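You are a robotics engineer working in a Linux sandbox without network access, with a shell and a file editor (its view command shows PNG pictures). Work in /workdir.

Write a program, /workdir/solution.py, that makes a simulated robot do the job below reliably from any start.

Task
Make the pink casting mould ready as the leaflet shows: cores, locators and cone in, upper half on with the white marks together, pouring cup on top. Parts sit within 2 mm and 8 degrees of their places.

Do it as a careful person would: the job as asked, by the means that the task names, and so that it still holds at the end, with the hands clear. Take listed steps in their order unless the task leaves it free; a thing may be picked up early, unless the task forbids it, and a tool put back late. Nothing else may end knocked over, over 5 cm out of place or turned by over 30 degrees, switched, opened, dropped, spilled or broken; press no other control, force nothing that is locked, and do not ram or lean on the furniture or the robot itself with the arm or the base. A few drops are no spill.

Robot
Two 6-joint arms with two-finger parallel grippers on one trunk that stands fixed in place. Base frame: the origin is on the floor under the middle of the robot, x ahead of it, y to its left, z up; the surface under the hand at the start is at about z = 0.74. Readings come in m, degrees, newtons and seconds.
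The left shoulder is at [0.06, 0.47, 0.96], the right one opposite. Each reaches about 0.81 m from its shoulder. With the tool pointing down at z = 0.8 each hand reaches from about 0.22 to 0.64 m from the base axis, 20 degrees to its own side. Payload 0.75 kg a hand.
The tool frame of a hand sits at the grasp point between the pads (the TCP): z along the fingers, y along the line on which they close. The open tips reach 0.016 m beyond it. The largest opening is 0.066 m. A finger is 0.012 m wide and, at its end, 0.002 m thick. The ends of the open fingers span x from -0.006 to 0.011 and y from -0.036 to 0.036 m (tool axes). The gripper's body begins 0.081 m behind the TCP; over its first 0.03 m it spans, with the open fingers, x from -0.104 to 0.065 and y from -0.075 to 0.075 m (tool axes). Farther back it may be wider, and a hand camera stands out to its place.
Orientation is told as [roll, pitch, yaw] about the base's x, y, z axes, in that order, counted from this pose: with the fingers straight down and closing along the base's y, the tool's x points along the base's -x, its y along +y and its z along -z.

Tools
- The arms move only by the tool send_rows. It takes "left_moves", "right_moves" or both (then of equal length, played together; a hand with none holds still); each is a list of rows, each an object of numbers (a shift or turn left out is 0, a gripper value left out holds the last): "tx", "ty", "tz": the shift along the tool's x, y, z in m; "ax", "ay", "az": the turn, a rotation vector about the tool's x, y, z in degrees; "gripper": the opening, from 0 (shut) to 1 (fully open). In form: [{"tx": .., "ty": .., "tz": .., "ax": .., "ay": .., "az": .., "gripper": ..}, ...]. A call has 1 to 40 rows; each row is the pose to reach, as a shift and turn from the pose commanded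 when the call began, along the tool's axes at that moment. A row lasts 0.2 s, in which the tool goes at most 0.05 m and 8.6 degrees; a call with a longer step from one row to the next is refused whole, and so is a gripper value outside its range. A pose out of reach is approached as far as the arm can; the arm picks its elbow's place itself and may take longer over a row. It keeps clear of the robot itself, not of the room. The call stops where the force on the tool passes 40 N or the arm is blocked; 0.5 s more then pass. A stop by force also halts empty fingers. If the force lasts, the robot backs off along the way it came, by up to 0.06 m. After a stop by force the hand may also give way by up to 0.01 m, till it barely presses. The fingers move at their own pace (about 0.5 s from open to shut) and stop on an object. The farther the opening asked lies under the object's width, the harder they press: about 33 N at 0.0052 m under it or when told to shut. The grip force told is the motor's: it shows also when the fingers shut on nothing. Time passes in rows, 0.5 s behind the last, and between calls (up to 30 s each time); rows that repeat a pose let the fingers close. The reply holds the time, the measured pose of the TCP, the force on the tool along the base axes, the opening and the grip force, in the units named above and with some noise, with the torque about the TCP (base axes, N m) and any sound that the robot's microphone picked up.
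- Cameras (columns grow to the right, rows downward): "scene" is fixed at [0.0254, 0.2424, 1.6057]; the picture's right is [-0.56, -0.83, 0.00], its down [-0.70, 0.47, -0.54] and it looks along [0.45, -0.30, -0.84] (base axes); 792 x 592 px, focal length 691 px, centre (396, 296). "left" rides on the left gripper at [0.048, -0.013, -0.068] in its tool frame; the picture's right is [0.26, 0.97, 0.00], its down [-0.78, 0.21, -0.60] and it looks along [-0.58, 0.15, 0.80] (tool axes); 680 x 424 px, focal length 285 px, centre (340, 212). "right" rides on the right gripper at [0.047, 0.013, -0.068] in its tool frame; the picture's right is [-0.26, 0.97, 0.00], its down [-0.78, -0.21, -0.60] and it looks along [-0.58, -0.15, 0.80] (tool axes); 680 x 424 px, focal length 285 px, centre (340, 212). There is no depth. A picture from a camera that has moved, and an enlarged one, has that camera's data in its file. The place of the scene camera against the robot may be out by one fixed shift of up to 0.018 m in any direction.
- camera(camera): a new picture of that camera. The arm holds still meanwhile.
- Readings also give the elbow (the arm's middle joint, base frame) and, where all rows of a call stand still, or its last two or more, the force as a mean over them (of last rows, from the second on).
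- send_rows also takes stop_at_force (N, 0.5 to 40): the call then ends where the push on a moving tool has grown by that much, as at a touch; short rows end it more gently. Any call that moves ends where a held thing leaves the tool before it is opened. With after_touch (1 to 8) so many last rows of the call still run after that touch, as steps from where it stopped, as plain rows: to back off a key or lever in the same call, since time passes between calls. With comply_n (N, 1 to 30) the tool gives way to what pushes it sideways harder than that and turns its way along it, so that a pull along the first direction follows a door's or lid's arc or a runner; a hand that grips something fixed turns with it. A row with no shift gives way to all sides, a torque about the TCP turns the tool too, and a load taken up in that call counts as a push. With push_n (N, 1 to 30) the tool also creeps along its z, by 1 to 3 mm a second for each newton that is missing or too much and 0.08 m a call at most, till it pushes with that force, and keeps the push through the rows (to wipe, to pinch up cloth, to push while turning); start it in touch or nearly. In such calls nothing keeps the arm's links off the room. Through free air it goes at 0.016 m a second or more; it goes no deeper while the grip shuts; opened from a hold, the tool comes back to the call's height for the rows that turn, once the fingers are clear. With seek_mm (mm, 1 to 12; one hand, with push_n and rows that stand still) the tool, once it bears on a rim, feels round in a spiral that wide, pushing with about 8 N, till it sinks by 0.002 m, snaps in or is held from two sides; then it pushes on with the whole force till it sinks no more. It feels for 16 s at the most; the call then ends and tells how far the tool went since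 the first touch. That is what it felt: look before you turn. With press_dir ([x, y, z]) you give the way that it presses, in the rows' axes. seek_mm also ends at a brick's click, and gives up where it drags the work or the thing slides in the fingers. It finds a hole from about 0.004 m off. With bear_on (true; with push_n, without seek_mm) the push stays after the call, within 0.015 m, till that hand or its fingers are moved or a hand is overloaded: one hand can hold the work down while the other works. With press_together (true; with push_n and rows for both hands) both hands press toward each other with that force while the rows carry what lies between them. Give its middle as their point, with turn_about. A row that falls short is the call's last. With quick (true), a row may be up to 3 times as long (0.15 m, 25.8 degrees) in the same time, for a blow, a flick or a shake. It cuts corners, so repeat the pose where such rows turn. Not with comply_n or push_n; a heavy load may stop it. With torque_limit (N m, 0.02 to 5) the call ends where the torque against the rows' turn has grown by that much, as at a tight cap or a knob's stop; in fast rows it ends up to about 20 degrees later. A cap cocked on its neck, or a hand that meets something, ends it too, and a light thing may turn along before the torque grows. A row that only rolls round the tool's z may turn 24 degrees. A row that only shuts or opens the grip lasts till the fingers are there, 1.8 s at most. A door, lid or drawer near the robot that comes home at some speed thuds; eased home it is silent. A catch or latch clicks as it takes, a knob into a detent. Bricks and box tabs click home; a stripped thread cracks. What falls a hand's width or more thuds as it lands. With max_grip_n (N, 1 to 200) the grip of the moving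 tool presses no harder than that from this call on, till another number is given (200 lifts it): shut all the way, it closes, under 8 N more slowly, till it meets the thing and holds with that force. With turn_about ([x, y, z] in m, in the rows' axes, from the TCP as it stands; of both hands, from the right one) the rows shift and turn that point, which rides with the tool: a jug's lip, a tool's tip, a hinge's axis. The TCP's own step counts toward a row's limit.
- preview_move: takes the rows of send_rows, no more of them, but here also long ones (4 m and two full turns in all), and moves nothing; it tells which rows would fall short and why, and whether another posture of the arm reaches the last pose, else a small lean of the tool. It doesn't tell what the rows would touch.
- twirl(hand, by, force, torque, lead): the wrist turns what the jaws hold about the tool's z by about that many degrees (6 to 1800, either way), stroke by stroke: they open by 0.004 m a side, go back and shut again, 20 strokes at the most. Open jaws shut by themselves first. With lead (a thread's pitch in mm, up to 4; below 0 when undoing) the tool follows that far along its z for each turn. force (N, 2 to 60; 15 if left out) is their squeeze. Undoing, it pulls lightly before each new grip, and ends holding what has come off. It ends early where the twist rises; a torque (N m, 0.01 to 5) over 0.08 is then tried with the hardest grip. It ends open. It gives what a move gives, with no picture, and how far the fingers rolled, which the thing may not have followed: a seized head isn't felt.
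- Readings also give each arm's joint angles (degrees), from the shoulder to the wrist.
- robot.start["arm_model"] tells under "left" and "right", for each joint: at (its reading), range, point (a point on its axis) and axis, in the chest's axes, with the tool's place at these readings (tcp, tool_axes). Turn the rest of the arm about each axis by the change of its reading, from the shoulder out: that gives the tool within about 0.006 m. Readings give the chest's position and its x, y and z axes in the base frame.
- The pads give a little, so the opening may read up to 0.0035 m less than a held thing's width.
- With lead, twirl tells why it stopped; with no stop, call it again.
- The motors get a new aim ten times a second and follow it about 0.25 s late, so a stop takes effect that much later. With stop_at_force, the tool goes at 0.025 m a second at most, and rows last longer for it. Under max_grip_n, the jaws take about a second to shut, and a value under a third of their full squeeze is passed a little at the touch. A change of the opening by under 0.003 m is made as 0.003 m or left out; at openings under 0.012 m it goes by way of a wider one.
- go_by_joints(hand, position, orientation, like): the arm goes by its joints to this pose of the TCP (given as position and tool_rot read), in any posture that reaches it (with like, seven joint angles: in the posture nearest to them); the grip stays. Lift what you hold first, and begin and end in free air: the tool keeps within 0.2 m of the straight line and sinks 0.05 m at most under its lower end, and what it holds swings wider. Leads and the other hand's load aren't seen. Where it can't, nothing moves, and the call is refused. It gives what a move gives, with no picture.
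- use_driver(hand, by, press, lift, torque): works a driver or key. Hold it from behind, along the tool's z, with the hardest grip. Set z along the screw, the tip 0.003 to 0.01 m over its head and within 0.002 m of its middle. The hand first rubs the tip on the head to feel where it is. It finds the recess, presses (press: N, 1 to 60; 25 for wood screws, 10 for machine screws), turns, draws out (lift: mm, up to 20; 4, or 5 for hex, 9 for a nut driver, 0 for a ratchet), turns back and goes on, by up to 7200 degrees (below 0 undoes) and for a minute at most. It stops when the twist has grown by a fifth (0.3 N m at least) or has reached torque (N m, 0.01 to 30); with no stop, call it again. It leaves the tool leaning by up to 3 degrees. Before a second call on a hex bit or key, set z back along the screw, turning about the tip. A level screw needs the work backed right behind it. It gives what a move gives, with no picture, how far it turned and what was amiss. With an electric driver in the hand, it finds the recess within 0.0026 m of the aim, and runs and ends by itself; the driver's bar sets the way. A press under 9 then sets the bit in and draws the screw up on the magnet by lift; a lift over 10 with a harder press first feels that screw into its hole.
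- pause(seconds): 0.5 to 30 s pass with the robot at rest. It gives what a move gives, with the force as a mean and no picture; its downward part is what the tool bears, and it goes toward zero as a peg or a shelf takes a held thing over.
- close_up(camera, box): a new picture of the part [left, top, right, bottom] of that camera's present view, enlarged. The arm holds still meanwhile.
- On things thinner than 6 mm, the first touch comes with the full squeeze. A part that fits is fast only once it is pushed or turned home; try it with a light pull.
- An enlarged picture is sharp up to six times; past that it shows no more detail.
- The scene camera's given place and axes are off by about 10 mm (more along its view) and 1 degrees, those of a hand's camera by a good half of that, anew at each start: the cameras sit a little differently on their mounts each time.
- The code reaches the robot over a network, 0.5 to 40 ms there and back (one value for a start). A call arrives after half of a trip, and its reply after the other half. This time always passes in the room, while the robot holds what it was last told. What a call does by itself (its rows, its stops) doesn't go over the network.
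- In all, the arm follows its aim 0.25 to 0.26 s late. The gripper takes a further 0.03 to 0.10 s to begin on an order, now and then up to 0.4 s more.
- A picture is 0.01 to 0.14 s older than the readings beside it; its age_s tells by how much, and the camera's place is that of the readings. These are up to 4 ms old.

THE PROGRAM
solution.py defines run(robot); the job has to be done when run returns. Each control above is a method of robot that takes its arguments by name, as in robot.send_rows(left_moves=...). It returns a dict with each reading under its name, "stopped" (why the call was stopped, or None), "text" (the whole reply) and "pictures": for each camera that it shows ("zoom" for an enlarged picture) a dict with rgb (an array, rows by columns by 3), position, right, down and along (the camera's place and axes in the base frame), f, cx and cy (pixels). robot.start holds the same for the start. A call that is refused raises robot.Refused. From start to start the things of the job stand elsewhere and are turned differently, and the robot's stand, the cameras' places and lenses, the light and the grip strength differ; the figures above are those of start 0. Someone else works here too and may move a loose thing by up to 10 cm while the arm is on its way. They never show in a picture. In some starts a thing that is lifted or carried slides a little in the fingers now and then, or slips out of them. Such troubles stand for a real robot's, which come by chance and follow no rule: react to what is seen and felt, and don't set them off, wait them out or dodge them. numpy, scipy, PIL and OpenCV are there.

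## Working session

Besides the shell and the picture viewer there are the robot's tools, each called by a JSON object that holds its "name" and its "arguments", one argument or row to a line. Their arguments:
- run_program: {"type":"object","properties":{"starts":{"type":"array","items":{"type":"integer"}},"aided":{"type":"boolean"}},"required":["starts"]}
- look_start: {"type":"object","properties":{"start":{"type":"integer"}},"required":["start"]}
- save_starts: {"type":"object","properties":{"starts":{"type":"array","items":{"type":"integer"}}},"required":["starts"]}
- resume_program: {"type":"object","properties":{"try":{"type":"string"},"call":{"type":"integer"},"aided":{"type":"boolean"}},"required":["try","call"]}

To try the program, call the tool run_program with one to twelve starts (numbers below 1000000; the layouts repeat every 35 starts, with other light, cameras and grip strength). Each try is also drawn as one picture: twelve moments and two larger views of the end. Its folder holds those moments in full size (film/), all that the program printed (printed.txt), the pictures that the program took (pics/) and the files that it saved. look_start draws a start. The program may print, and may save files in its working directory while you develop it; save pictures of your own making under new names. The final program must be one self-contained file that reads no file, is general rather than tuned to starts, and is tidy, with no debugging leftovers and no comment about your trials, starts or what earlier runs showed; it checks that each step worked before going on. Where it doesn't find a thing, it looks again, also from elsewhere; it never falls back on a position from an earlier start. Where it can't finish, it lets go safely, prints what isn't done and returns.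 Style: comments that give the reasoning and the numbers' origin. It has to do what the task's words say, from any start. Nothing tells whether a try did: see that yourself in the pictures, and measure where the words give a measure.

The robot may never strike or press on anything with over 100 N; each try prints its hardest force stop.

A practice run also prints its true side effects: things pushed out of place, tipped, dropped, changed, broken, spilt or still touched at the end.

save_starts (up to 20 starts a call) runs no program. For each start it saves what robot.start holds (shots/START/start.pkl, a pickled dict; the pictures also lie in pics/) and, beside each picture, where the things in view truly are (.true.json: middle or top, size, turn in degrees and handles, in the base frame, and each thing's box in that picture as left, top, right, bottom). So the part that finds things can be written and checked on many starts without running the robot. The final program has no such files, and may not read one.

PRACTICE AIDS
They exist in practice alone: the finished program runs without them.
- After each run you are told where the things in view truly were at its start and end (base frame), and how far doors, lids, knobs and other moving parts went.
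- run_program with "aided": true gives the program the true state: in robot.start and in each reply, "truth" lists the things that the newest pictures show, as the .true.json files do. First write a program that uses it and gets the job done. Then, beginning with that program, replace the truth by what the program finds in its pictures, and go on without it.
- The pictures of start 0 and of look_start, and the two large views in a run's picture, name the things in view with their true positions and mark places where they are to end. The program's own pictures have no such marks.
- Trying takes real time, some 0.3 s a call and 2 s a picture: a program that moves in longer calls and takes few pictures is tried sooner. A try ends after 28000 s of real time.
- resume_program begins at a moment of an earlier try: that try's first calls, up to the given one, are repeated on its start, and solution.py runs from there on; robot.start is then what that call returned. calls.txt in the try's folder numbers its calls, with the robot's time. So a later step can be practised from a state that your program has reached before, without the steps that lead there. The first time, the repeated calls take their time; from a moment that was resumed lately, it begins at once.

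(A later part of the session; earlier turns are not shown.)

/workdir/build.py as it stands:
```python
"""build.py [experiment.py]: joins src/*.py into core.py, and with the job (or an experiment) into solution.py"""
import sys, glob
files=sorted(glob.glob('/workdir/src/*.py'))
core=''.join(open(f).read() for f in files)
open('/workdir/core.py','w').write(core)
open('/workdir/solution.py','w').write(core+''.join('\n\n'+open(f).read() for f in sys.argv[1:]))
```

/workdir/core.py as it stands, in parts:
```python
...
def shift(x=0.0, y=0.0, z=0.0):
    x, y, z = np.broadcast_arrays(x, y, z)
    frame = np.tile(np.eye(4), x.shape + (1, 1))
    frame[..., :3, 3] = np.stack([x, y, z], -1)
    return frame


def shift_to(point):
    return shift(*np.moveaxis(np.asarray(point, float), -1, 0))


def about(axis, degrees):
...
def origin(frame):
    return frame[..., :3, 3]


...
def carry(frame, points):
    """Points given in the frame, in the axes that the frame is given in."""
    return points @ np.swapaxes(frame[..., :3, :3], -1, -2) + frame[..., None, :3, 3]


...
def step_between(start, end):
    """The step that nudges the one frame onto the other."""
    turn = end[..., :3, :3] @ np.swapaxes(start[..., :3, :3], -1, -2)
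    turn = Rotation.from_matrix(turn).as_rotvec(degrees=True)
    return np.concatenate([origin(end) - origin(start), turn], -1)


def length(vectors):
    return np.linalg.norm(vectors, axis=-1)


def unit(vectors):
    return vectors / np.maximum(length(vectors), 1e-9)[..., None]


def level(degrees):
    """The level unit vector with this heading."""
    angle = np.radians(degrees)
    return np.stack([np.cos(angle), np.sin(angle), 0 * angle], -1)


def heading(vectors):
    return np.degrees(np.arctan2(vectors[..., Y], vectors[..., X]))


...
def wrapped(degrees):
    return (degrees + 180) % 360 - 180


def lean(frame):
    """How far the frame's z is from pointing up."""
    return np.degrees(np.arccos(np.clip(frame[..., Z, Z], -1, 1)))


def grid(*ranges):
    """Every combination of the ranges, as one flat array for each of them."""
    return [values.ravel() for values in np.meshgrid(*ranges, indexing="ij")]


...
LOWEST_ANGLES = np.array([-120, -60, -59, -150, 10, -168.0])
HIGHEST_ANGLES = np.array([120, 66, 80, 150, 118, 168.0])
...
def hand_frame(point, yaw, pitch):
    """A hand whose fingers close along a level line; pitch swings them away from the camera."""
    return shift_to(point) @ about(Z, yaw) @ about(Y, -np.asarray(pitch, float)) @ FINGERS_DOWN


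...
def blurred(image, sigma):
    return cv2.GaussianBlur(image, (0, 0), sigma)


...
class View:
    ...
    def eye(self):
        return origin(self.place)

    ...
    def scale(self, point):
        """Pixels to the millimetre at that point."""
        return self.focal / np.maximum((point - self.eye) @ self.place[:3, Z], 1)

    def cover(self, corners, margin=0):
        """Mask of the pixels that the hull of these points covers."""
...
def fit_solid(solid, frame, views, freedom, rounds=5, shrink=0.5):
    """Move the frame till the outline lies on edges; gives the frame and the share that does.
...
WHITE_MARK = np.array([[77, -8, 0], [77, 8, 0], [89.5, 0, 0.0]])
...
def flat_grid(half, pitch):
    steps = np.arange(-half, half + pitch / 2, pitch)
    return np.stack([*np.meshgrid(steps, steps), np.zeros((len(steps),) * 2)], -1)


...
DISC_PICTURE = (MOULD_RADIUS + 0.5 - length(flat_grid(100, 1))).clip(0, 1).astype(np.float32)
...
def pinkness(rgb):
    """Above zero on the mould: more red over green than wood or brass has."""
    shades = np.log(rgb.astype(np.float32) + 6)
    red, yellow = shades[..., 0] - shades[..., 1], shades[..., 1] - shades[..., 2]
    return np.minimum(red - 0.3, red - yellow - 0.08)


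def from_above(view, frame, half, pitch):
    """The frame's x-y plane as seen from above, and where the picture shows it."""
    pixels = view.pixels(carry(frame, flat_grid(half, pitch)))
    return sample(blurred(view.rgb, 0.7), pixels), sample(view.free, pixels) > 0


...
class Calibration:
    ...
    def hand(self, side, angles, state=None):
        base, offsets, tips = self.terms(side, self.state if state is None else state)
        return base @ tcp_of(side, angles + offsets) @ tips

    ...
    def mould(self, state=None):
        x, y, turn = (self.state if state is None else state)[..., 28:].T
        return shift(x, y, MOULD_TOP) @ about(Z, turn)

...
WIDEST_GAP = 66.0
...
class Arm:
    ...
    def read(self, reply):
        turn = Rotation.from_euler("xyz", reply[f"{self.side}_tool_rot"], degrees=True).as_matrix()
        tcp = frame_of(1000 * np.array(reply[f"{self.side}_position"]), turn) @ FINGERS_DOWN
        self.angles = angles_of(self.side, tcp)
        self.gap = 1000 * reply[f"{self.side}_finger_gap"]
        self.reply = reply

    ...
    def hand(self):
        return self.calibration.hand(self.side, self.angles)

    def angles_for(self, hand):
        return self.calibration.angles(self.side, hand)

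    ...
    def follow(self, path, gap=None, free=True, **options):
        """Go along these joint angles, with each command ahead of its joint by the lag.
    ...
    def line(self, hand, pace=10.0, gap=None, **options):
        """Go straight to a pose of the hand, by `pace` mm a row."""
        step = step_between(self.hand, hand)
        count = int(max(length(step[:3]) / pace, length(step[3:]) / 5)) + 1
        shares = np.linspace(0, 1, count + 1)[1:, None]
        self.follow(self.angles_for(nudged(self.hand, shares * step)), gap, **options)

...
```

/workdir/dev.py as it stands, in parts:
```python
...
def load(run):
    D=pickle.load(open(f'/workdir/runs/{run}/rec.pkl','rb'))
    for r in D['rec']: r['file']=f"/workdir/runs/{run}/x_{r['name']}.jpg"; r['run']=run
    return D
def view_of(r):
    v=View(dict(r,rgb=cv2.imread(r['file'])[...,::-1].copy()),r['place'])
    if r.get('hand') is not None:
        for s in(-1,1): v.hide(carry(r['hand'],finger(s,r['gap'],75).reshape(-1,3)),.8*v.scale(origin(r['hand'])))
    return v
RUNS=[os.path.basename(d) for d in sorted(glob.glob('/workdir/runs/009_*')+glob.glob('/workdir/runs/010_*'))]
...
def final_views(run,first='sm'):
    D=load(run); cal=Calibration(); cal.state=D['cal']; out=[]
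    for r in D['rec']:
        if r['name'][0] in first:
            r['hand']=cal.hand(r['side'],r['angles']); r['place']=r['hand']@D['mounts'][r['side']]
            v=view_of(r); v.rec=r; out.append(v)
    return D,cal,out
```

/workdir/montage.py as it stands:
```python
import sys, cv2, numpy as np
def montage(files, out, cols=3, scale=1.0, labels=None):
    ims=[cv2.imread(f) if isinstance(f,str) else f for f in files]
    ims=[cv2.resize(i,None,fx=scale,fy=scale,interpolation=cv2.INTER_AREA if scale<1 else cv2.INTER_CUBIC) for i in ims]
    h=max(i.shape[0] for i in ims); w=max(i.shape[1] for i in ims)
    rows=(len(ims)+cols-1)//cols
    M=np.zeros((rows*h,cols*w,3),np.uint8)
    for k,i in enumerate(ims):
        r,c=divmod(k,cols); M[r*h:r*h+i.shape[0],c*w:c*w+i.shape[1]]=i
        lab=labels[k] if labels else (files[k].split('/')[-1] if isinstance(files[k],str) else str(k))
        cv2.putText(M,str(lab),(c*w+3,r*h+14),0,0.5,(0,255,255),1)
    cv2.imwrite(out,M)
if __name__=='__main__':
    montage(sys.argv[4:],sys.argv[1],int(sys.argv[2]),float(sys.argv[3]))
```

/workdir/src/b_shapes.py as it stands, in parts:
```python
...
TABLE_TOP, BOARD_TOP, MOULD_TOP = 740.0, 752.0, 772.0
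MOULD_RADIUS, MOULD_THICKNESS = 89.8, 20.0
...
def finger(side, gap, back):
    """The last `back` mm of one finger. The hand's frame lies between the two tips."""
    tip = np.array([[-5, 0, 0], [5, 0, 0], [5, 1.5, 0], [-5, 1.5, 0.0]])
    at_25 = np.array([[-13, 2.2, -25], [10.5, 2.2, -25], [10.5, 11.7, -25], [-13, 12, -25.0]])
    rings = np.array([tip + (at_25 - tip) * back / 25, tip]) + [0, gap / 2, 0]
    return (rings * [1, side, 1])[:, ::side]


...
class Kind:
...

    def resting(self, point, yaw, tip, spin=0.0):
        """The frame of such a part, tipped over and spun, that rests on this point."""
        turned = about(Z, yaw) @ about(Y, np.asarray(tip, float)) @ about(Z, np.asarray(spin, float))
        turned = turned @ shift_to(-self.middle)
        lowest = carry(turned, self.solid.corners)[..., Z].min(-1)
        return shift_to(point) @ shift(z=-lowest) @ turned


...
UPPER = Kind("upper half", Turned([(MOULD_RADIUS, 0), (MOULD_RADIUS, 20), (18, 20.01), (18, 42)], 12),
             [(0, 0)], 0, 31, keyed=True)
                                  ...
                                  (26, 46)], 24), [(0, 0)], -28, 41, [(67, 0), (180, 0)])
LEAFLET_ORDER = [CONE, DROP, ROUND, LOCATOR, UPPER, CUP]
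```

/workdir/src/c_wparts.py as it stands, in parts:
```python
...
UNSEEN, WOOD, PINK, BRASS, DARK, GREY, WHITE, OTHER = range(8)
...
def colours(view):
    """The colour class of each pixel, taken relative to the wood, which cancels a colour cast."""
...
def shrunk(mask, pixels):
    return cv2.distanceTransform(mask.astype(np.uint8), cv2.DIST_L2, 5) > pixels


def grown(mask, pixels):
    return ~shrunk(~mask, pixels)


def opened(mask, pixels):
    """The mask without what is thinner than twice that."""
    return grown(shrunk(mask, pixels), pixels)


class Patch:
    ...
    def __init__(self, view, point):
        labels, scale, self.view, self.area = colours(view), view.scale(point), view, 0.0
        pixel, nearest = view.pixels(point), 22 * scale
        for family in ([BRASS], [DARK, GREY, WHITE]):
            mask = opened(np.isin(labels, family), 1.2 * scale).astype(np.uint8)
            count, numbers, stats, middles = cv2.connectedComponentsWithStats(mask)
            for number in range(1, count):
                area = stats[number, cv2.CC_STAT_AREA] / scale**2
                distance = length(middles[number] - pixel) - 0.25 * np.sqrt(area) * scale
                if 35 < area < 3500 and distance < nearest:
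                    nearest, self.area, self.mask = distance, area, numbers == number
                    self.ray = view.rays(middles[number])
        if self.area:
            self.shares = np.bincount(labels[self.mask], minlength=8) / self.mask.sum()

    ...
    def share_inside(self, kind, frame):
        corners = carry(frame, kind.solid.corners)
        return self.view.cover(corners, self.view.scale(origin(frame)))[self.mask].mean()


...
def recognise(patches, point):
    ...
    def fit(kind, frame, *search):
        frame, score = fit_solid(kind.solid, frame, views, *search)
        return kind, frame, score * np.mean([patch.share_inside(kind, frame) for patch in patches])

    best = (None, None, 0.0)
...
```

```bash
cd /workdir && python3 - <<'E'
s=open('src/c_wparts.py').read()
s=s.replace("""        for family in ([BRASS], [DARK, GREY, WHITE]):
            mask = opened(np.isin(labels, family), 1.2 * scale).astype(np.uint8)
""","""        near = view.cover(point[None], 44 * scale) > 0
        for family in ([BRASS], [DARK, GREY, WHITE]):
            mask = opened(np.isin(labels, family) & near, 1.2 * scale).astype(np.uint8)
""").replace("if 35 < area < 3500 and distance < nearest","if area > 35 and distance < nearest")
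s=s.replace("""        return kind, frame, score * np.mean([patch.share_inside(kind, frame) for patch in patches])
""","""        score *= np.mean([patch.share_inside(kind, frame) for patch in patches])
        # Leaning on something is rarer than resting, which decides between like outlines.
        return kind, frame, score * (1 if kind.rest_of(frame) is not None else 0.9)
""")
open('src/c_wparts.py','w').write(s)
s=open('src/b_shapes.py').read()
s=s.replace("""    def resting(self""",'''    def rest_of(self, frame):
        """The lean of the resting pose that the frame is near to, or None."""
        tips = [tip for tip, _ in self.rests] + [180] * self.two_ended
        return next((tip for tip in tips if abs(tip - lean(frame)) < 6), None)

    def resting(self''')
open('src/b_shapes.py','w').write(s)
E
python3 build.py; cat > t2.py <<'E'
from dev import *
for run in('011_start18','011_start31'):
    M=load(run)['moves']; prev={}; rows=[]
    for m in M:
        s=m['side']; d=m['goal']-m['before']; e=m['got']-m['goal']; pw=prev.get(s,np.zeros(6)); prev[s]=np.where(m['way']!=0,m['way'],pw)
        for j in range(6): rows.append((j,abs(d[j]),m['way'][j]*pw[j],e[j]*(m['way'][j] or 1),m['way'][j]!=0))
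    R=np.array(rows)
    for j in range(6):
        o=[]
        for lo,hi in((0,.15),(.15,.5),(.5,3),(3,999)):
            for same in(1,-1):
                q=R[(R[:,0]==j)&(R[:,1]>=lo)&(R[:,1]<hi)&(R[:,2]==same),3]; o.append('%2d %5.2f±%.2f'%(len(q),q.mean(),q.std()) if len(q) else ' '*13)
        q=R[(R[:,0]==j)&(R[:,4]==0),3]; print(j,' | '.join(o),'| still %d %.2f±%.2f'%(len(q),q.mean(),q.std()))
M=load('011_start18')['moves']
for m in M[28:52]: print(m['side'][0],'step',(m['goal']-m['before']),'err',m['got']-m['goal'],'lead',(m['aim']-m['got']))
E
python3 t2.py
```

```text
0 14  0.02±0.06 | 25  0.03±0.06 |  2 -0.04±0.04 |  2 -0.06±0.06 |  3 -0.03±0.07 |  2  0.02±0.04 | 11  0.02±0.07 | 23  0.01±0.09 | still 63 0.00±0.06
1  3  0.02±0.07 |  8  0.05±0.17 |  2 -0.05±0.05 |  6 -0.03±0.21 | 33 -0.06±0.24 | 19 -0.05±0.14 | 21  0.00±0.09 | 38  0.03±0.21 | still 15 -0.02±0.11
2  9  0.02±0.14 | 16  0.06±0.24 | 14  0.06±0.18 | 19  0.12±0.19 | 20  0.05±0.21 | 17 -0.08±0.33 |  9  0.12±0.23 | 38  0.11±0.34 | still 3 0.07±0.08
3  3 -0.01±0.05 |  2  0.05±0.04 | 12 -0.02±0.16 | 19  0.09±0.10 |  7 -0.05±0.30 | 14  0.06±0.11 | 17  0.07±0.14 | 18 -0.00±0.27 | still 53 -0.00±0.14
4               |               |               |               | 29 -0.11±0.24 |  9  0.00±0.20 | 24  0.06±0.16 | 50  0.05±0.24 | still 33 -0.09±0.18
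5               |               |  3  0.15±0.27 |  8  0.04±0.18 |  9  0.07±0.31 | 11  0.10±0.18 | 21  0.11±0.20 | 34  0.06±0.27 | still 59 -0.03±0.16
0 26  0.01±0.07 | 27 -0.02±0.07 |  2  0.12±0.02 |  4  0.02±0.09 |  6 -0.03±0.09 |  6  0.02±0.14 | 10  0.01±0.11 | 12 -0.03±0.08 | still 42 0.01±0.05
1 15  0.03±0.12 |  5 -0.04±0.10 |  6 -0.14±0.15 |  9 -0.00±0.31 | 28 -0.08±0.22 | 19  0.01±0.22 | 12 -0.02±0.21 | 36  0.04±0.22 | still 5 0.00±0.09
2  6  0.16±0.28 |  9  0.06±0.15 | 15 -0.15±0.15 | 13  0.05±0.34 | 14  0.11±0.14 | 32 -0.07±0.35 |  4 -0.21±0.21 | 30  0.02±0.40 | still 12 -0.04±0.18
3  2  0.13±0.03 |  7  0.06±0.19 | 13 -0.01±0.18 | 11 -0.03±0.16 | 10  0.07±0.19 |  5  0.02±0.13 | 13 -0.06±0.15 | 11 -0.00±0.10 | still 63 -0.01±0.11
4               |               |               |  1 -0.04±0.00 | 23 -0.07±0.24 |  6 -0.03±0.22 | 16 -0.11±0.24 | 52  0.06±0.29 | still 37 0.02±0.17
5               |               |  6  0.07±0.09 |  6 -0.04±0.19 |  7  0.05±0.20 |  9 -0.23±0.23 | 25  0.03±0.18 | 17  0.02±0.27 | still 65 -0.04±0.17
l step [-0.08  0.02 -0.15  0.    0.    0.  ] err [-0.02  0.06 -0.16  0.01 -0.07 -0.01] lead [-0.11 -1.68 -0.35 -0.05 -0.08  0.03]
l step [ 0.02 -0.09  0.22  0.    0.    0.  ] err [-0.05  0.02 -0.12 -0.01 -0.05  0.07] lead [ 0.1  -2.83  0.17 -0.03 -0.09 -0.05]
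l step [ 0.05 -0.04  0.16  0.    0.    0.  ] err [ 0.01  0.02 -0.13  0.   -0.   -0.04] lead [ 0.19 -2.84  0.25 -0.03 -0.13  0.06]
l step [-0.01 -0.02  0.13  0.    0.    0.  ] err [ 0.03 -0.03  0.07 -0.01  0.05  0.03] lead [ 0.01 -1.62  0.11 -0.01 -0.17 -0.  ]
l step [ 0.06  0.95  0.34 -0.22 -1.39 -0.1 ] err [ 0.04 -0.13  0.28 -0.17  0.04 -0.02] lead [ 0.15 -0.34 -0.16 -0.01 -0.33  0.04]
l step [ 0.   -2.41 -1.33 -0.06  3.74  0.15] err [-0.05  0.04  0.23  0.08 -0.06 -0.11] lead [ 0.09 -2.87 -0.66 -0.1   0.17  0.13]
l step [  7.78 -17.06  29.06  -1.96  -7.07 -62.  ] err [ 0.02 -0.14  0.15  0.02 -0.08 -0.09] lead [ 0.17 -2.33 -0.11 -0.2  -0.12 -0.13]
l step [ 12.5   14.33 -15.04 -25.71  19.76 197.3 ] err [ 0.03 -0.22  0.52  0.03 -0.12 -0.13] lead [-0.   -0.22 -0.5  -0.34  0.06  0.4 ]
l step [-0.03  2.85 -0.34 -0.24 -2.42  1.36] err [-0.04  0.07 -0.14  0.01  0.4   0.05] lead [-0.09 -0.41 -0.32 -0.34 -0.45  0.29]
l step [-0.   -3.13 -0.26  0.26  3.06 -1.5 ] err [-0.02  0.13  0.09  0.19  0.08  0.03] lead [ 0.07 -2.76 -0.47 -0.2   0.09 -0.21]
l step [ -16.89    9.38  -19.04   22.45  -40.8  -125.65] err [-0.03  0.11  0.33 -0.24 -0.32  0.52] lead [-0.09 -0.57 -0.32  0.08 -0.13 -0.24]
l step [-0.03  0.97 -0.13 -0.04 -1.11 -0.06] err [-0.08  0.02 -0.01  0.12  0.46 -0.07] lead [-0.02 -0.56 -0.55 -0.15 -0.7   0.11]
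l step [ 0.06  0.13 -0.38  0.    0.    0.  ] err [ 0.22  0.11  0.01 -0.4  -0.04  0.54] lead [ 0.02 -0.66 -0.57  0.38 -0.32 -0.51]
l step [-0.14 -0.12  0.03  0.    0.    0.  ] err [-0.06  0.02  0.06  0.02  0.11 -0.02] lead [-0.09 -3.12 -0.33 -0.05 -0.47  0.05]
l step [ 0.06  0.01 -0.15  0.    0.    0.  ] err [ 0.02 -0.24  0.22 -0.14 -0.33  0.15] lead [ 0.12 -1.61 -0.78  0.12 -0.01 -0.12]
l step [0.01 0.13 0.07 0.   0.   0.  ] err [ 0.06 -0.08 -0.15 -0.07 -0.06  0.11] lead [-0.05 -0.5   0.04  0.05 -0.27 -0.08]
l step [-0.14  1.07  0.42  0.39 -1.29 -0.61] err [ 0.04 -0.63 -0.03 -0.04 -0.46 -0.1 ] lead [-0.15  0.12  0.02  0.16 -0.04 -0.11]
l step [ 0.   -2.65 -0.74  0.23  3.39 -0.3 ] err [-0.04 -0.14  0.18  0.11 -0.45 -0.16] lead [ 0.06 -2.86 -0.8   0.01  0.36 -0.05]
l step [ 16.72 -13.38  18.32   2.4   28.55  45.86] err [ 0.09 -0.09  0.11 -0.12 -0.12  0.23] lead [ 0.07 -2.57 -0.08  0.19  0.34  0.05]
l step [   7.16    5.97   -2.83  -20.68   -1.77 -131.81] err [-0.03 -0.   -0.05  0.02 -0.17  0.26] lead [ 0.05 -0.42  0.03 -0.3   0.02  0.01]
l step [ 0.03  2.45  0.51 -0.5  -2.53  0.92] err [ 0.04  0.01 -0.26  0.16  0.31  0.15] lead [ 0.1  -0.44  0.29 -0.45 -0.4   0.11]
l step [ 0.   -2.89 -0.62  0.56  3.27 -1.4 ] err [ 0.   -0.01  0.45 -0.06 -0.15  0.05] lead [-0.02 -2.71 -0.86 -0.03  0.34 -0.32]
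l step [-13.95   9.66 -19.3   -0.07  -1.52 -29.26] err [ 0.01  0.07  0.52 -0.01 -0.22  0.31] lead [ 0.01 -0.53 -0.48 -0.34 -0.03 -0.06]
l step [ 0.58  0.39  1.22 -2.65 -1.97  1.43] err [-0.1   0.   -0.09  0.26  0.08 -0.06] lead [ 0.24 -0.51  0.13 -0.59 -0.24  0.31]
```

```bash
cd /workdir && cat > src/e_space.py <<'E'


# ---------------------------------------------------------------------------
# The bench, mapped from above in cells of 2 mm
# ---------------------------------------------------------------------------

MAP_CORNER = np.array([0.0, -800.0])
MAP_POINTS = np.dstack([*np.meshgrid(np.arange(0, 1000, 2.0), np.arange(-800, 800, 2.0)),
                        np.zeros((800, 500))])
BOARD_CORNERS = np.array([[-120, -335, 0], [120, -335, 0], [120, 335, 0], [-120, 335, 0.0]])
# The wooden ring for the cup, in the board's frame.
CUP_RING = np.array([70, 280, 14]) + 21 * level(np.arange(0, 360, 20.0))
CLOTH_TOP, LEAFLET_TOP = 800.0, 1000.0


def cells_of(points):
    return ((np.asarray(points)[..., :2] - MAP_CORNER) / 2).round().astype(np.int32)


def cells_near(point, radius):
    return length((MAP_POINTS - point)[..., :2]) < radius


def mapped(view, image, height):
    """The picture laid out on the map at this height; zero beyond 50 degrees from plumb."""
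    pixels = view.pixels(MAP_POINTS + [0, 0, height]).astype(np.float32)
    laid = cv2.remap(image, pixels, None, cv2.INTER_NEAREST)
    laid[~cells_near(view.eye, 1.2 * (view.eye[Z] - height))] = 0
    return laid


def small(mask, area):
    """The patches of a map's mask that are under so many square millimetres."""
    _, numbers, stats, _ = cv2.connectedComponentsWithStats(mask.astype(np.uint8))
    return mask & (4 * stats[:, cv2.CC_STAT_AREA] < area)[numbers]


class HeightMap:
    """How high things stand."""

    def __init__(self, heights):
        self.heights = np.array(heights, np.float32)

    def add(self, corners, margin=0.0):
        """Raise the ground under the hull of these points to the highest of them."""
        mask = np.zeros(self.heights.shape, np.uint8)
        hull = cv2.convexHull(cells_of(corners))
        cv2.fillConvexPoly(mask, hull, 1)
        if margin >= 2:
            cv2.polylines(mask, [hull], True, 1, int(margin))
        np.maximum(self.heights, np.float32(corners[:, Z].max()), out=self.heights, where=mask > 0)

    def at(self, points):
        cells = cells_of(points).clip(0, [499, 799])
        return self.heights[cells[..., 1], cells[..., 0]]

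    def clearance(self, hands, points):
        """For each pose of the hand, how far its lowest point stays above what is under it."""
        placed = carry(hands, points)
        return (placed[..., Z] - self.at(placed)).min(-1)


def find_board(views):
    """The board's frame: where its outline best fits the edges that lie in wood."""
    edges, counts = np.zeros((2, 800, 500), np.float32)
    for view in views:
        wood = shrunk(mapped(view, colours(view), BOARD_TOP) == WOOD, 2.5)
        shades = np.log(mapped(view, blurred(view.rgb, 0.8), BOARD_TOP).astype(np.float32) + 20)
        along_y, along_x = ((slope**2).sum(-1) for slope in np.gradient(shades, axis=(0, 1)))
        edges += wood * (along_x - along_y) / (blurred(along_x + along_y, 2.5) + 0.03**2)
        counts += wood
    matches = []
    for turn in np.arange(-8, 8.1, 0.5):
        corners = (carry(about(Z, turn), BOARD_CORNERS)[:, :2] / 2 + [90, 180]).round().astype(int)
        template = np.zeros((361, 181), np.float32)
        for side, (start, end) in enumerate(zip(corners, np.roll(corners, -1, 0))):
            cv2.line(template, start.tolist(), end.tolist(), 1 if side % 2 else -1)
        scores = cv2.matchTemplate(edges / (counts + 1), template, cv2.TM_CCORR)
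        _, score, _, (column, row) = cv2.minMaxLoc(scores)
        matches.append((score, *MAP_POINTS[row + 180, column + 90, :2], turn))
    _, x, y, turn = max(matches)
    return shift(x, y, BOARD_TOP) @ about(Z, turn)


class Bench:
    """What the wide pictures have shown: bare wood, things in the way, and likely parts."""

    def __init__(self):
        self.board = None
        self.wood, self.bare = np.zeros((2, 800, 500), bool)
        self.cloth_votes, self.part_votes = np.zeros((2, 800, 500), np.float32)
        self.upper_half_at = None
        # Till it is mapped, all is taken to be as high as the cup, with the leaflet at the back.
        self.fixed = self.with_robot(np.where(MAP_POINTS[..., X] > 690, LEAFLET_TOP, CLOTH_TOP))

    @staticmethod
    def with_robot(heights):
        """The plate that carries the arms ends at x = 185 and z = 815; the arms shun it too."""
        return np.where(MAP_POINTS[..., X] < 200, np.maximum(heights, 830), heights)

    def take_in(self, views, mould):
        """Update the map from these views, in which the known parts are masked."""
        odd, pink, seen = np.zeros((3, 800, 500), np.float32)
        for view in views:
            labels = colours(view)
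            on_table = mapped(view, labels, 746)
            self.wood |= on_table == WOOD
            self.cloth_votes += 2.0 * np.isin(on_table, (BRASS, OTHER)) - (on_table != UNSEEN)
            # For a part that lies on it, the lower half with its white mark is just more ground.
            on_mould = view.cover(carry(mould @ shift(z=-MOULD_THICKNESS), HALF_CORNERS), 1) > 0
            mark = np.vstack([WHITE_MARK, WHITE_MARK + [12, 0, -MOULD_THICKNESS]])
            on_mark = view.cover(carry(mould, mark), 2 * view.scale(origin(mould))) > 0
            labels[on_mould & (labels == PINK) | on_mark & (labels != UNSEEN)] = WOOD
            laid = mapped(view, labels, 762)
            # Paper and cloth are pale and large; a cone's top is 700 mm2 and the cup 3000 at most.
            pale = small(np.isin(laid, (WHITE, PINK, BRASS)), 1500) & (laid != PINK)
            patches = small(opened(pale | np.isin(laid, (DARK, GREY, OTHER)), 1.25), 5000)
            shown = shrunk(laid != UNSEEN, 3.5)
            odd += patches & shown
            pink += (laid == PINK) & shown
            seen += shown
        self.note_halves(mould, pink / (seen + 0.5))
        self.bare = self.wood & ~small(self.wood, 50000)
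        if self.board is None:
            self.board = find_board(views)
        self.fixed = self.with_robot(self.standing())
        amid_wood = ((blurred(self.bare.astype(np.float32), 15) - 0.35) / 0.35).clip(0, 1)
        self.part_votes = blurred(odd, 1.5) / (blurred(seen, 1.5) + 1) * amid_wood

    def note_halves(self, mould, pink):
        """Find the upper half roughly. What is under the halves counts as wood."""
        disc = cv2.resize(DISC_PICTURE, (101, 101), interpolation=cv2.INTER_AREA)
        _, share, _, (column, row) = cv2.minMaxLoc(cv2.filter2D(pink, -1, disc / disc.sum()))
        self.upper_half_at = MAP_POINTS[row, column] + [0, 0, MOULD_TOP] if share > 0.35 else None
        for middle in (origin(mould), self.upper_half_at):
            if middle is not None:
                self.wood |= cells_near(middle, MOULD_RADIUS + 6)

    def standing(self):
        """Heights of the board and of all that is wider than the cup and never showed wood."""
        x = MAP_POINTS[..., X]
        things = grown(shrunk(~self.bare, 18), 20) & ~self.bare & (x > x[self.bare].min() + 15)
        tall = (blurred(self.cloth_votes, 8) <= 0) & (x > origin(self.board)[X] + 125)
        ground = HeightMap(np.select([grown(things & tall, 2), things], [LEAFLET_TOP, CLOTH_TOP],
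                                     TABLE_TOP))
        ground.add(carry(self.board, BOARD_CORNERS), 2)
        ground.add(carry(self.board, CUP_RING), 3)
        return ground.heights

    def likely_parts(self, least):
        """Points with at least these votes for a part, the best first."""
        votes, points = self.part_votes.copy(), []
        while votes.max() > least and len(points) < 30:
            points.append(MAP_POINTS[np.unravel_index(votes.argmax(), votes.shape)] + [0, 0, 762])
            votes[cells_near(points[-1], 17)] = 0
        return points

    def dismiss(self, point, radius):
        self.part_votes[cells_near(point, radius)] = 0

    def free_spots(self, ground):
        """Points to set a part down on: flat, bare for 34 mm around, and well apart."""
        spots = []
        for height in (BOARD_TOP, TABLE_TOP):
            room = shrunk(self.bare & (ground.heights == height), 17)
            for point in MAP_POINTS[::5, ::5][room[::5, ::5]] + [0, 0, height]:
                near = abs(point[Y]) < 330 and point[X] < 600
                if near and all(length(point - spot) > 65 for spot in spots):
                    spots.append(point)
        return np.array(spots).reshape(-1, 3)


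# ---------------------------------------------------------------------------
# Keeping the hand clear
# ---------------------------------------------------------------------------

DOWN = np.array([0, 0, -1.0])


def hand_points(gap):
    """Points on the fingers, the camera and the gripper's body, in the hand's frame."""
    points = []
    for side in (-1, 1):
        for back in (1e-3, 5, 10, 16, 24, 34, 46, 60, 78):
            ring = finger(side, gap, back)[0]
            points += [ring, (ring + np.roll(ring, 1, 0)) / 2]
    # The robot's description gives the body's extent; the camera is a 36 mm cube at its place.
    points.append(np.stack(grid(np.linspace(-45, 62, 6), np.linspace(-75, 75, 9), [-97]), -1))
    points.append(np.stack(grid([30, 45, 60], np.linspace(-32, 32, 5), [-78]), -1))
    points.append(np.stack(grid([-107, -85, -65], [-30, -10, 10, 30], [-110, -135]), -1))
    return np.concatenate(points)


def strain(angles, slack=0.0):
    """A cost that grows as a posture nears a joint's limit; infinite within `slack` of it."""
    room = np.minimum(angles - LOWEST_ANGLES, HIGHEST_ANGLES - angles)
    cost = (((15 - room).clip(0) / 15)**2).sum(-1)
    return np.where((room > slack).all(-1), cost, np.inf)


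def travel(arm, hand, ground, gap=None, held=None, margin=18.0):
    """Go to a pose by the joints, which avoids the wrist's singularity, lifted where needed."""
    goal = arm.angles_for(hand)
    points = np.concatenate([hand_points(arm.gap), hand_points(arm.gap if gap is None else gap)])
    if held is not None:
        points = np.concatenate([points, held])
    points = np.concatenate([points + offset for offset in np.r_[np.eye(3), -np.eye(3)] * [5, 5, 0]])
    step = step_between(arm.hand, hand)
    count = int(max(length(step[:3]) / 8, abs(goal - arm.angles).max() / 2)) + 2
    hands = arm.calibration.hand(arm.side, np.linspace(arm.angles, goal, count))
    room = ground.clearance(hands, points)
    lifts = (np.minimum(margin, np.linspace(room[0], room[-1], count)) - room).clip(0)
    # A ramp of 8 mm a step on both sides of each lift keeps the way smooth.
    apart = abs(np.arange(count) - np.arange(count)[:, None])
    lifts = (lifts - 8 * (apart - 1).clip(0)).max(1).clip(0)
    path = arm.angles_for(shift(z=lifts) @ hands)
    pace = 3 if held is None else 2
    kept = np.r_[np.arange(0 if lifts[0] > 2 else 1, count - 1)[::pace], count - 1]
    arm.follow(np.vstack([path[kept], goal]) if lifts[-1] > 0 else path[kept], gap)


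def viewpoints(arm, target, distance, ground):
    """Poses that show the target just ahead of the fingertips: hands, sight lines and costs."""
    yaws, pitches = grid(np.arange(0, 360, 15.0), np.arange(-30, 61, 10.0))
    hands = hand_frame(np.zeros(3), yaws, pitches)
    sights = hands[:, :3, :3] @ unit([8, 0, 0] - origin(arm.mount))
    hands = shift_to(target - distance * sights - hands[:, :3, :3] @ origin(arm.mount)) @ hands
    angles = arm.angles_for(hands)
    costs = strain(angles) + abs(angles - arm.angles).max(1) / 200
    room = np.min([ground.clearance(shift(x, y) @ hands, hand_points(WIDEST_GAP))
                   for x, y in ((8, 0), (-8, 0), (0, 8), (0, -8))], 0)
    return hands, sights, np.where(room > 12, costs, np.inf)
E
python3 - <<'E'
s=open('/workdir/src/b_shapes.py').read()
s=s.replace("LEAFLET_ORDER =","HALF_CORNERS = UPPER.solid.corners[UPPER.solid.corners[:, Z] <= MOULD_THICKNESS]\nLEAFLET_ORDER =")
open('/workdir/src/b_shapes.py','w').write(s)
E
cat >> src/c_wparts.py <<'E'


def spread_of(sideways, height, tilt, turn=0.0):
    """A freedom for fit_solid along and about the base's axes."""
    sizes = np.array([sideways, sideways, height, tilt, tilt, turn], float)
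    return np.diag(sizes)[sizes > 0]


def turned_to_mark(views, frame):
    """The upper half's frame turned so that its x points at the white mark; None if not seen."""
    flat = flat_grid(90, 0.5)
    band = (length(flat) > 72) & (length(flat) < MOULD_RADIUS - 1.5)
    for view in views:
        image, shown = from_above(view, frame @ shift(z=MOULD_THICKNESS), 90, 0.5)
        green = image[..., 1].astype(float)
        if not (band & shown).any():
            continue
        white = band & shown & (pinkness(image) < -0.1) & (green > 1.3 * np.median(green[band & shown]))
        # The mark is a triangle of 100 mm2, that is 400 of these cells.
        if 200 < white.sum() < 700:
            middle = np.median(flat[white], 0)
            near = band & (length(flat - middle) < 12)
            if shown[near].all() and white[near].sum() > 200:
                return frame @ about(Z, heading(flat[white & near].mean(0)))
    return None


def upper_half_near(views, frame, doubt):
    """The upper half's frame and score, from a guess that may be off by `doubt` mm sideways."""
    offsets = [-doubt, 0, doubt] if doubt > 4 else [0]
    fits = [fit_solid(UPPER.solid, shift(x, y) @ frame, views, spread_of(min(doubt, 4), 1, 0), 3)
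            for x, y in zip(*grid(offsets, offsets))]
    frame, _ = max(fits, key=lambda fit: fit[1])
    return fit_solid(UPPER.solid, frame, views, spread_of(1, 1.5, 0.7), 5, 0.6)
E
python3 build.py; cat > t2.py <<'E'
from dev import *
ims=[]
for run in RUNS:
    D,cal,V=final_views(run,'sm'); t=time.time(); B=Bench(); B.take_in(V,cal.mould()); dt=time.time()-t
    off=origin(cal.mould())-np.array([t for t in D['things'] if t['name']=='lower mould half'][0]['centre'])*1000
    T=[t for t in D['things'] if t['name'] not in('mould board','lower mould half','folded work t-shirt')]
    P=np.array([t['centre'] for t in T])*1000+off; out=[]; done=[]
    for p in B.likely_parts(.25):
        d=length((P-p)[:,:2]); j=d.argmin(); n=T[j]['name']; R={'pouring cup':54,'spreader cone':22}.get(n,14)
        c=cells_of(p); m=B.part_votes[c[1],c[0]]
        if d[j]<R and j in done: continue
        done.append(j) if d[j]<R else 0; out.append('%s%.2f'%(n[:2] if d[j]<R else '??',m))
    U=[t for t in T if t['name'][0]=='u'][0]; u=np.array(U['centre'])*1000+off
    Vs=[view_of(r) for r in D['rec'] if r.get('thing',{}).get('name')=='upper mould half'][:2]
    f,sc=upper_half_near(Vs,shift_to(B.upper_half_at-[0,0,20]),6); g=turned_to_mark(Vs,f)
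    print(run,'%.1fs'%dt,origin(B.board),heading(B.board[:3,0]),'upper',(B.upper_half_at-u)[:2],origin(f)-u,'%.2f lean %.1f'%(sc,lean(f)),g is not None and round(wrapped(heading(g[:3,0])-U['yaw']),1),' '.join(out))
    G=HeightMap(B.fixed); im=cv2.applyColorMap((np.log(G.heights-735)*45).clip(0,255).astype(np.uint8),cv2.COLORMAP_JET); im[B.part_votes>.25]=255
    for p in B.free_spots(G): cv2.circle(im,cells_of(p).tolist(),2,(0,0,0),-1)
    ims.append(im[130:670,80:400][::-1])
montage(ims,'v/m.png',5,1,RUNS)
E
python3 t2.py
```

```text
009_start20 3.4s [458. -26. 752.] 0.0 upper [-0.06  0.75] [  2.2    0.5  -27.99] 0.59 lean 0.4 -89.7 dr0.89 dr0.86 dr0.85 dr0.84 do0.79 do0.79 ro0.76 sp0.75 po0.74 ??0.65 ro0.54 ro0.52 ??0.47 ??0.46 do0.44 ??0.37 ro0.35 ??0.33 ??0.33 ??0.33 ??0.33 ??0.30 ??0.30 ??0.28 ??0.28
009_start6 3.6s [412. -24. 752.] 0.0 upper [-0.07 -0.29] [  0.35  -0.03 -31.76] 0.70 lean 0.4 -90.1 dr0.88 sp0.87 dr0.87 po0.85 do0.80 dr0.69 do0.64 ro0.56 dr0.56 ro0.54 do0.53 ro0.50 ??0.49 ??0.48 ro0.47 ??0.39 ??0.39 ??0.34 ??0.34 ??0.34 up0.33
010_start0 3.7s [452. -72. 752.] 0.5 upper [0.47 0.26] [  1.25   0.3  -31.27] 0.71 lean 0.2 -89.5 dr0.86 do0.82 sp0.81 do0.78 dr0.78 po0.76 do0.76 dr0.75 dr0.71 ro0.57 ro0.55 ro0.54 ??0.36 ??0.35 ro0.34 ??0.30
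010_start13 3.7s [406. -76. 752.] -0.5 upper [-0.11  1.13] [ -0.88   0.03 -30.97] 0.72 lean 0.2 -90.1 sp0.89 dr0.87 dr0.86 do0.83 dr0.80 po0.80 do0.80 dr0.75 do0.74 ro0.64 ro0.60 ro0.55 ro0.52 ??0.48 up0.47 ??0.37 ??0.34 ??0.32
010_start16 3.8s [512. -78. 752.] -0.5 upper [-3.37  0.48] [ -2.04  -0.52 -29.42] 0.53 lean 0.8 -90.4 dr0.88 dr0.87 dr0.85 sp0.81 po0.80 do0.78 dr0.77 do0.76 ro0.56 ro0.56 ro0.55 ro0.46 do0.37 ??0.37 ??0.36 ??0.34 ??0.33 ??0.33 ??0.32 ??0.32 ??0.30 ??0.30 ??0.29 ??0.28
010_start18 3.9s [414. -76. 752.] 0.0 upper [0.83 0.83] [  0.36   0.2  -30.3 ] 0.66 lean 0.3 -90.0 dr0.87 dr0.86 do0.83 dr0.82 do0.82 sp0.80 dr0.79 do0.64 ro0.62 po0.57 ro0.54 ro0.49 ??0.42 ro0.39 ??0.39 ??0.38 ??0.26
010_start2 3.8s [412. -78. 752.] 0.0 upper [0.97 1.03] [ -0.55   0.06 -30.83] 0.72 lean 0.2 -90.2 sp0.84 po0.83 dr0.83 dr0.81 do0.79 do0.79 dr0.72 dr0.69 ro0.62 do0.58 ro0.54 ro0.46 ro0.45 ??0.36 ??0.30 ??0.29 ??0.28 ??0.28
010_start23 3.7s [412. -76. 752.] 0.5 upper [-0.2   1.85] [ -0.54   0.41 -31.3 ] 0.67 lean 0.5 -89.7 sp0.88 dr0.86 dr0.86 dr0.83 do0.82 dr0.82 do0.79 do0.73 po0.65 ro0.56 ro0.56 ro0.54 ro0.53 ??0.30 ??0.27 ??0.26 ??0.25 ??0.25
010_start31 3.7s [412. -28. 752.] -0.5 upper [0.35 1.16] [ -0.71   0.42 -30.06] 0.65 lean 0.3 -90.1 sp0.86 dr0.86 dr0.86 po0.84 dr0.84 do0.81 do0.81 do0.79 dr0.78 ro0.69 ro0.56 ro0.47 ro0.39 ??0.39 ??0.36 ??0.34 ??0.31 ??0.29 up0.28
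010_start34 3.6s [406. -20. 752.] 0.5 upper [ 2.44 -0.82] [  1.69   0.43 -30.57] 0.68 lean 0.2 -89.3 sp0.84 dr0.84 do0.77 dr0.76 dr0.76 do0.74 do0.74 po0.69 ro0.67 ro0.57 ??0.53 ro0.52 dr0.50 ro0.41 ??0.41 ??0.34 ??0.30 ??0.30
```

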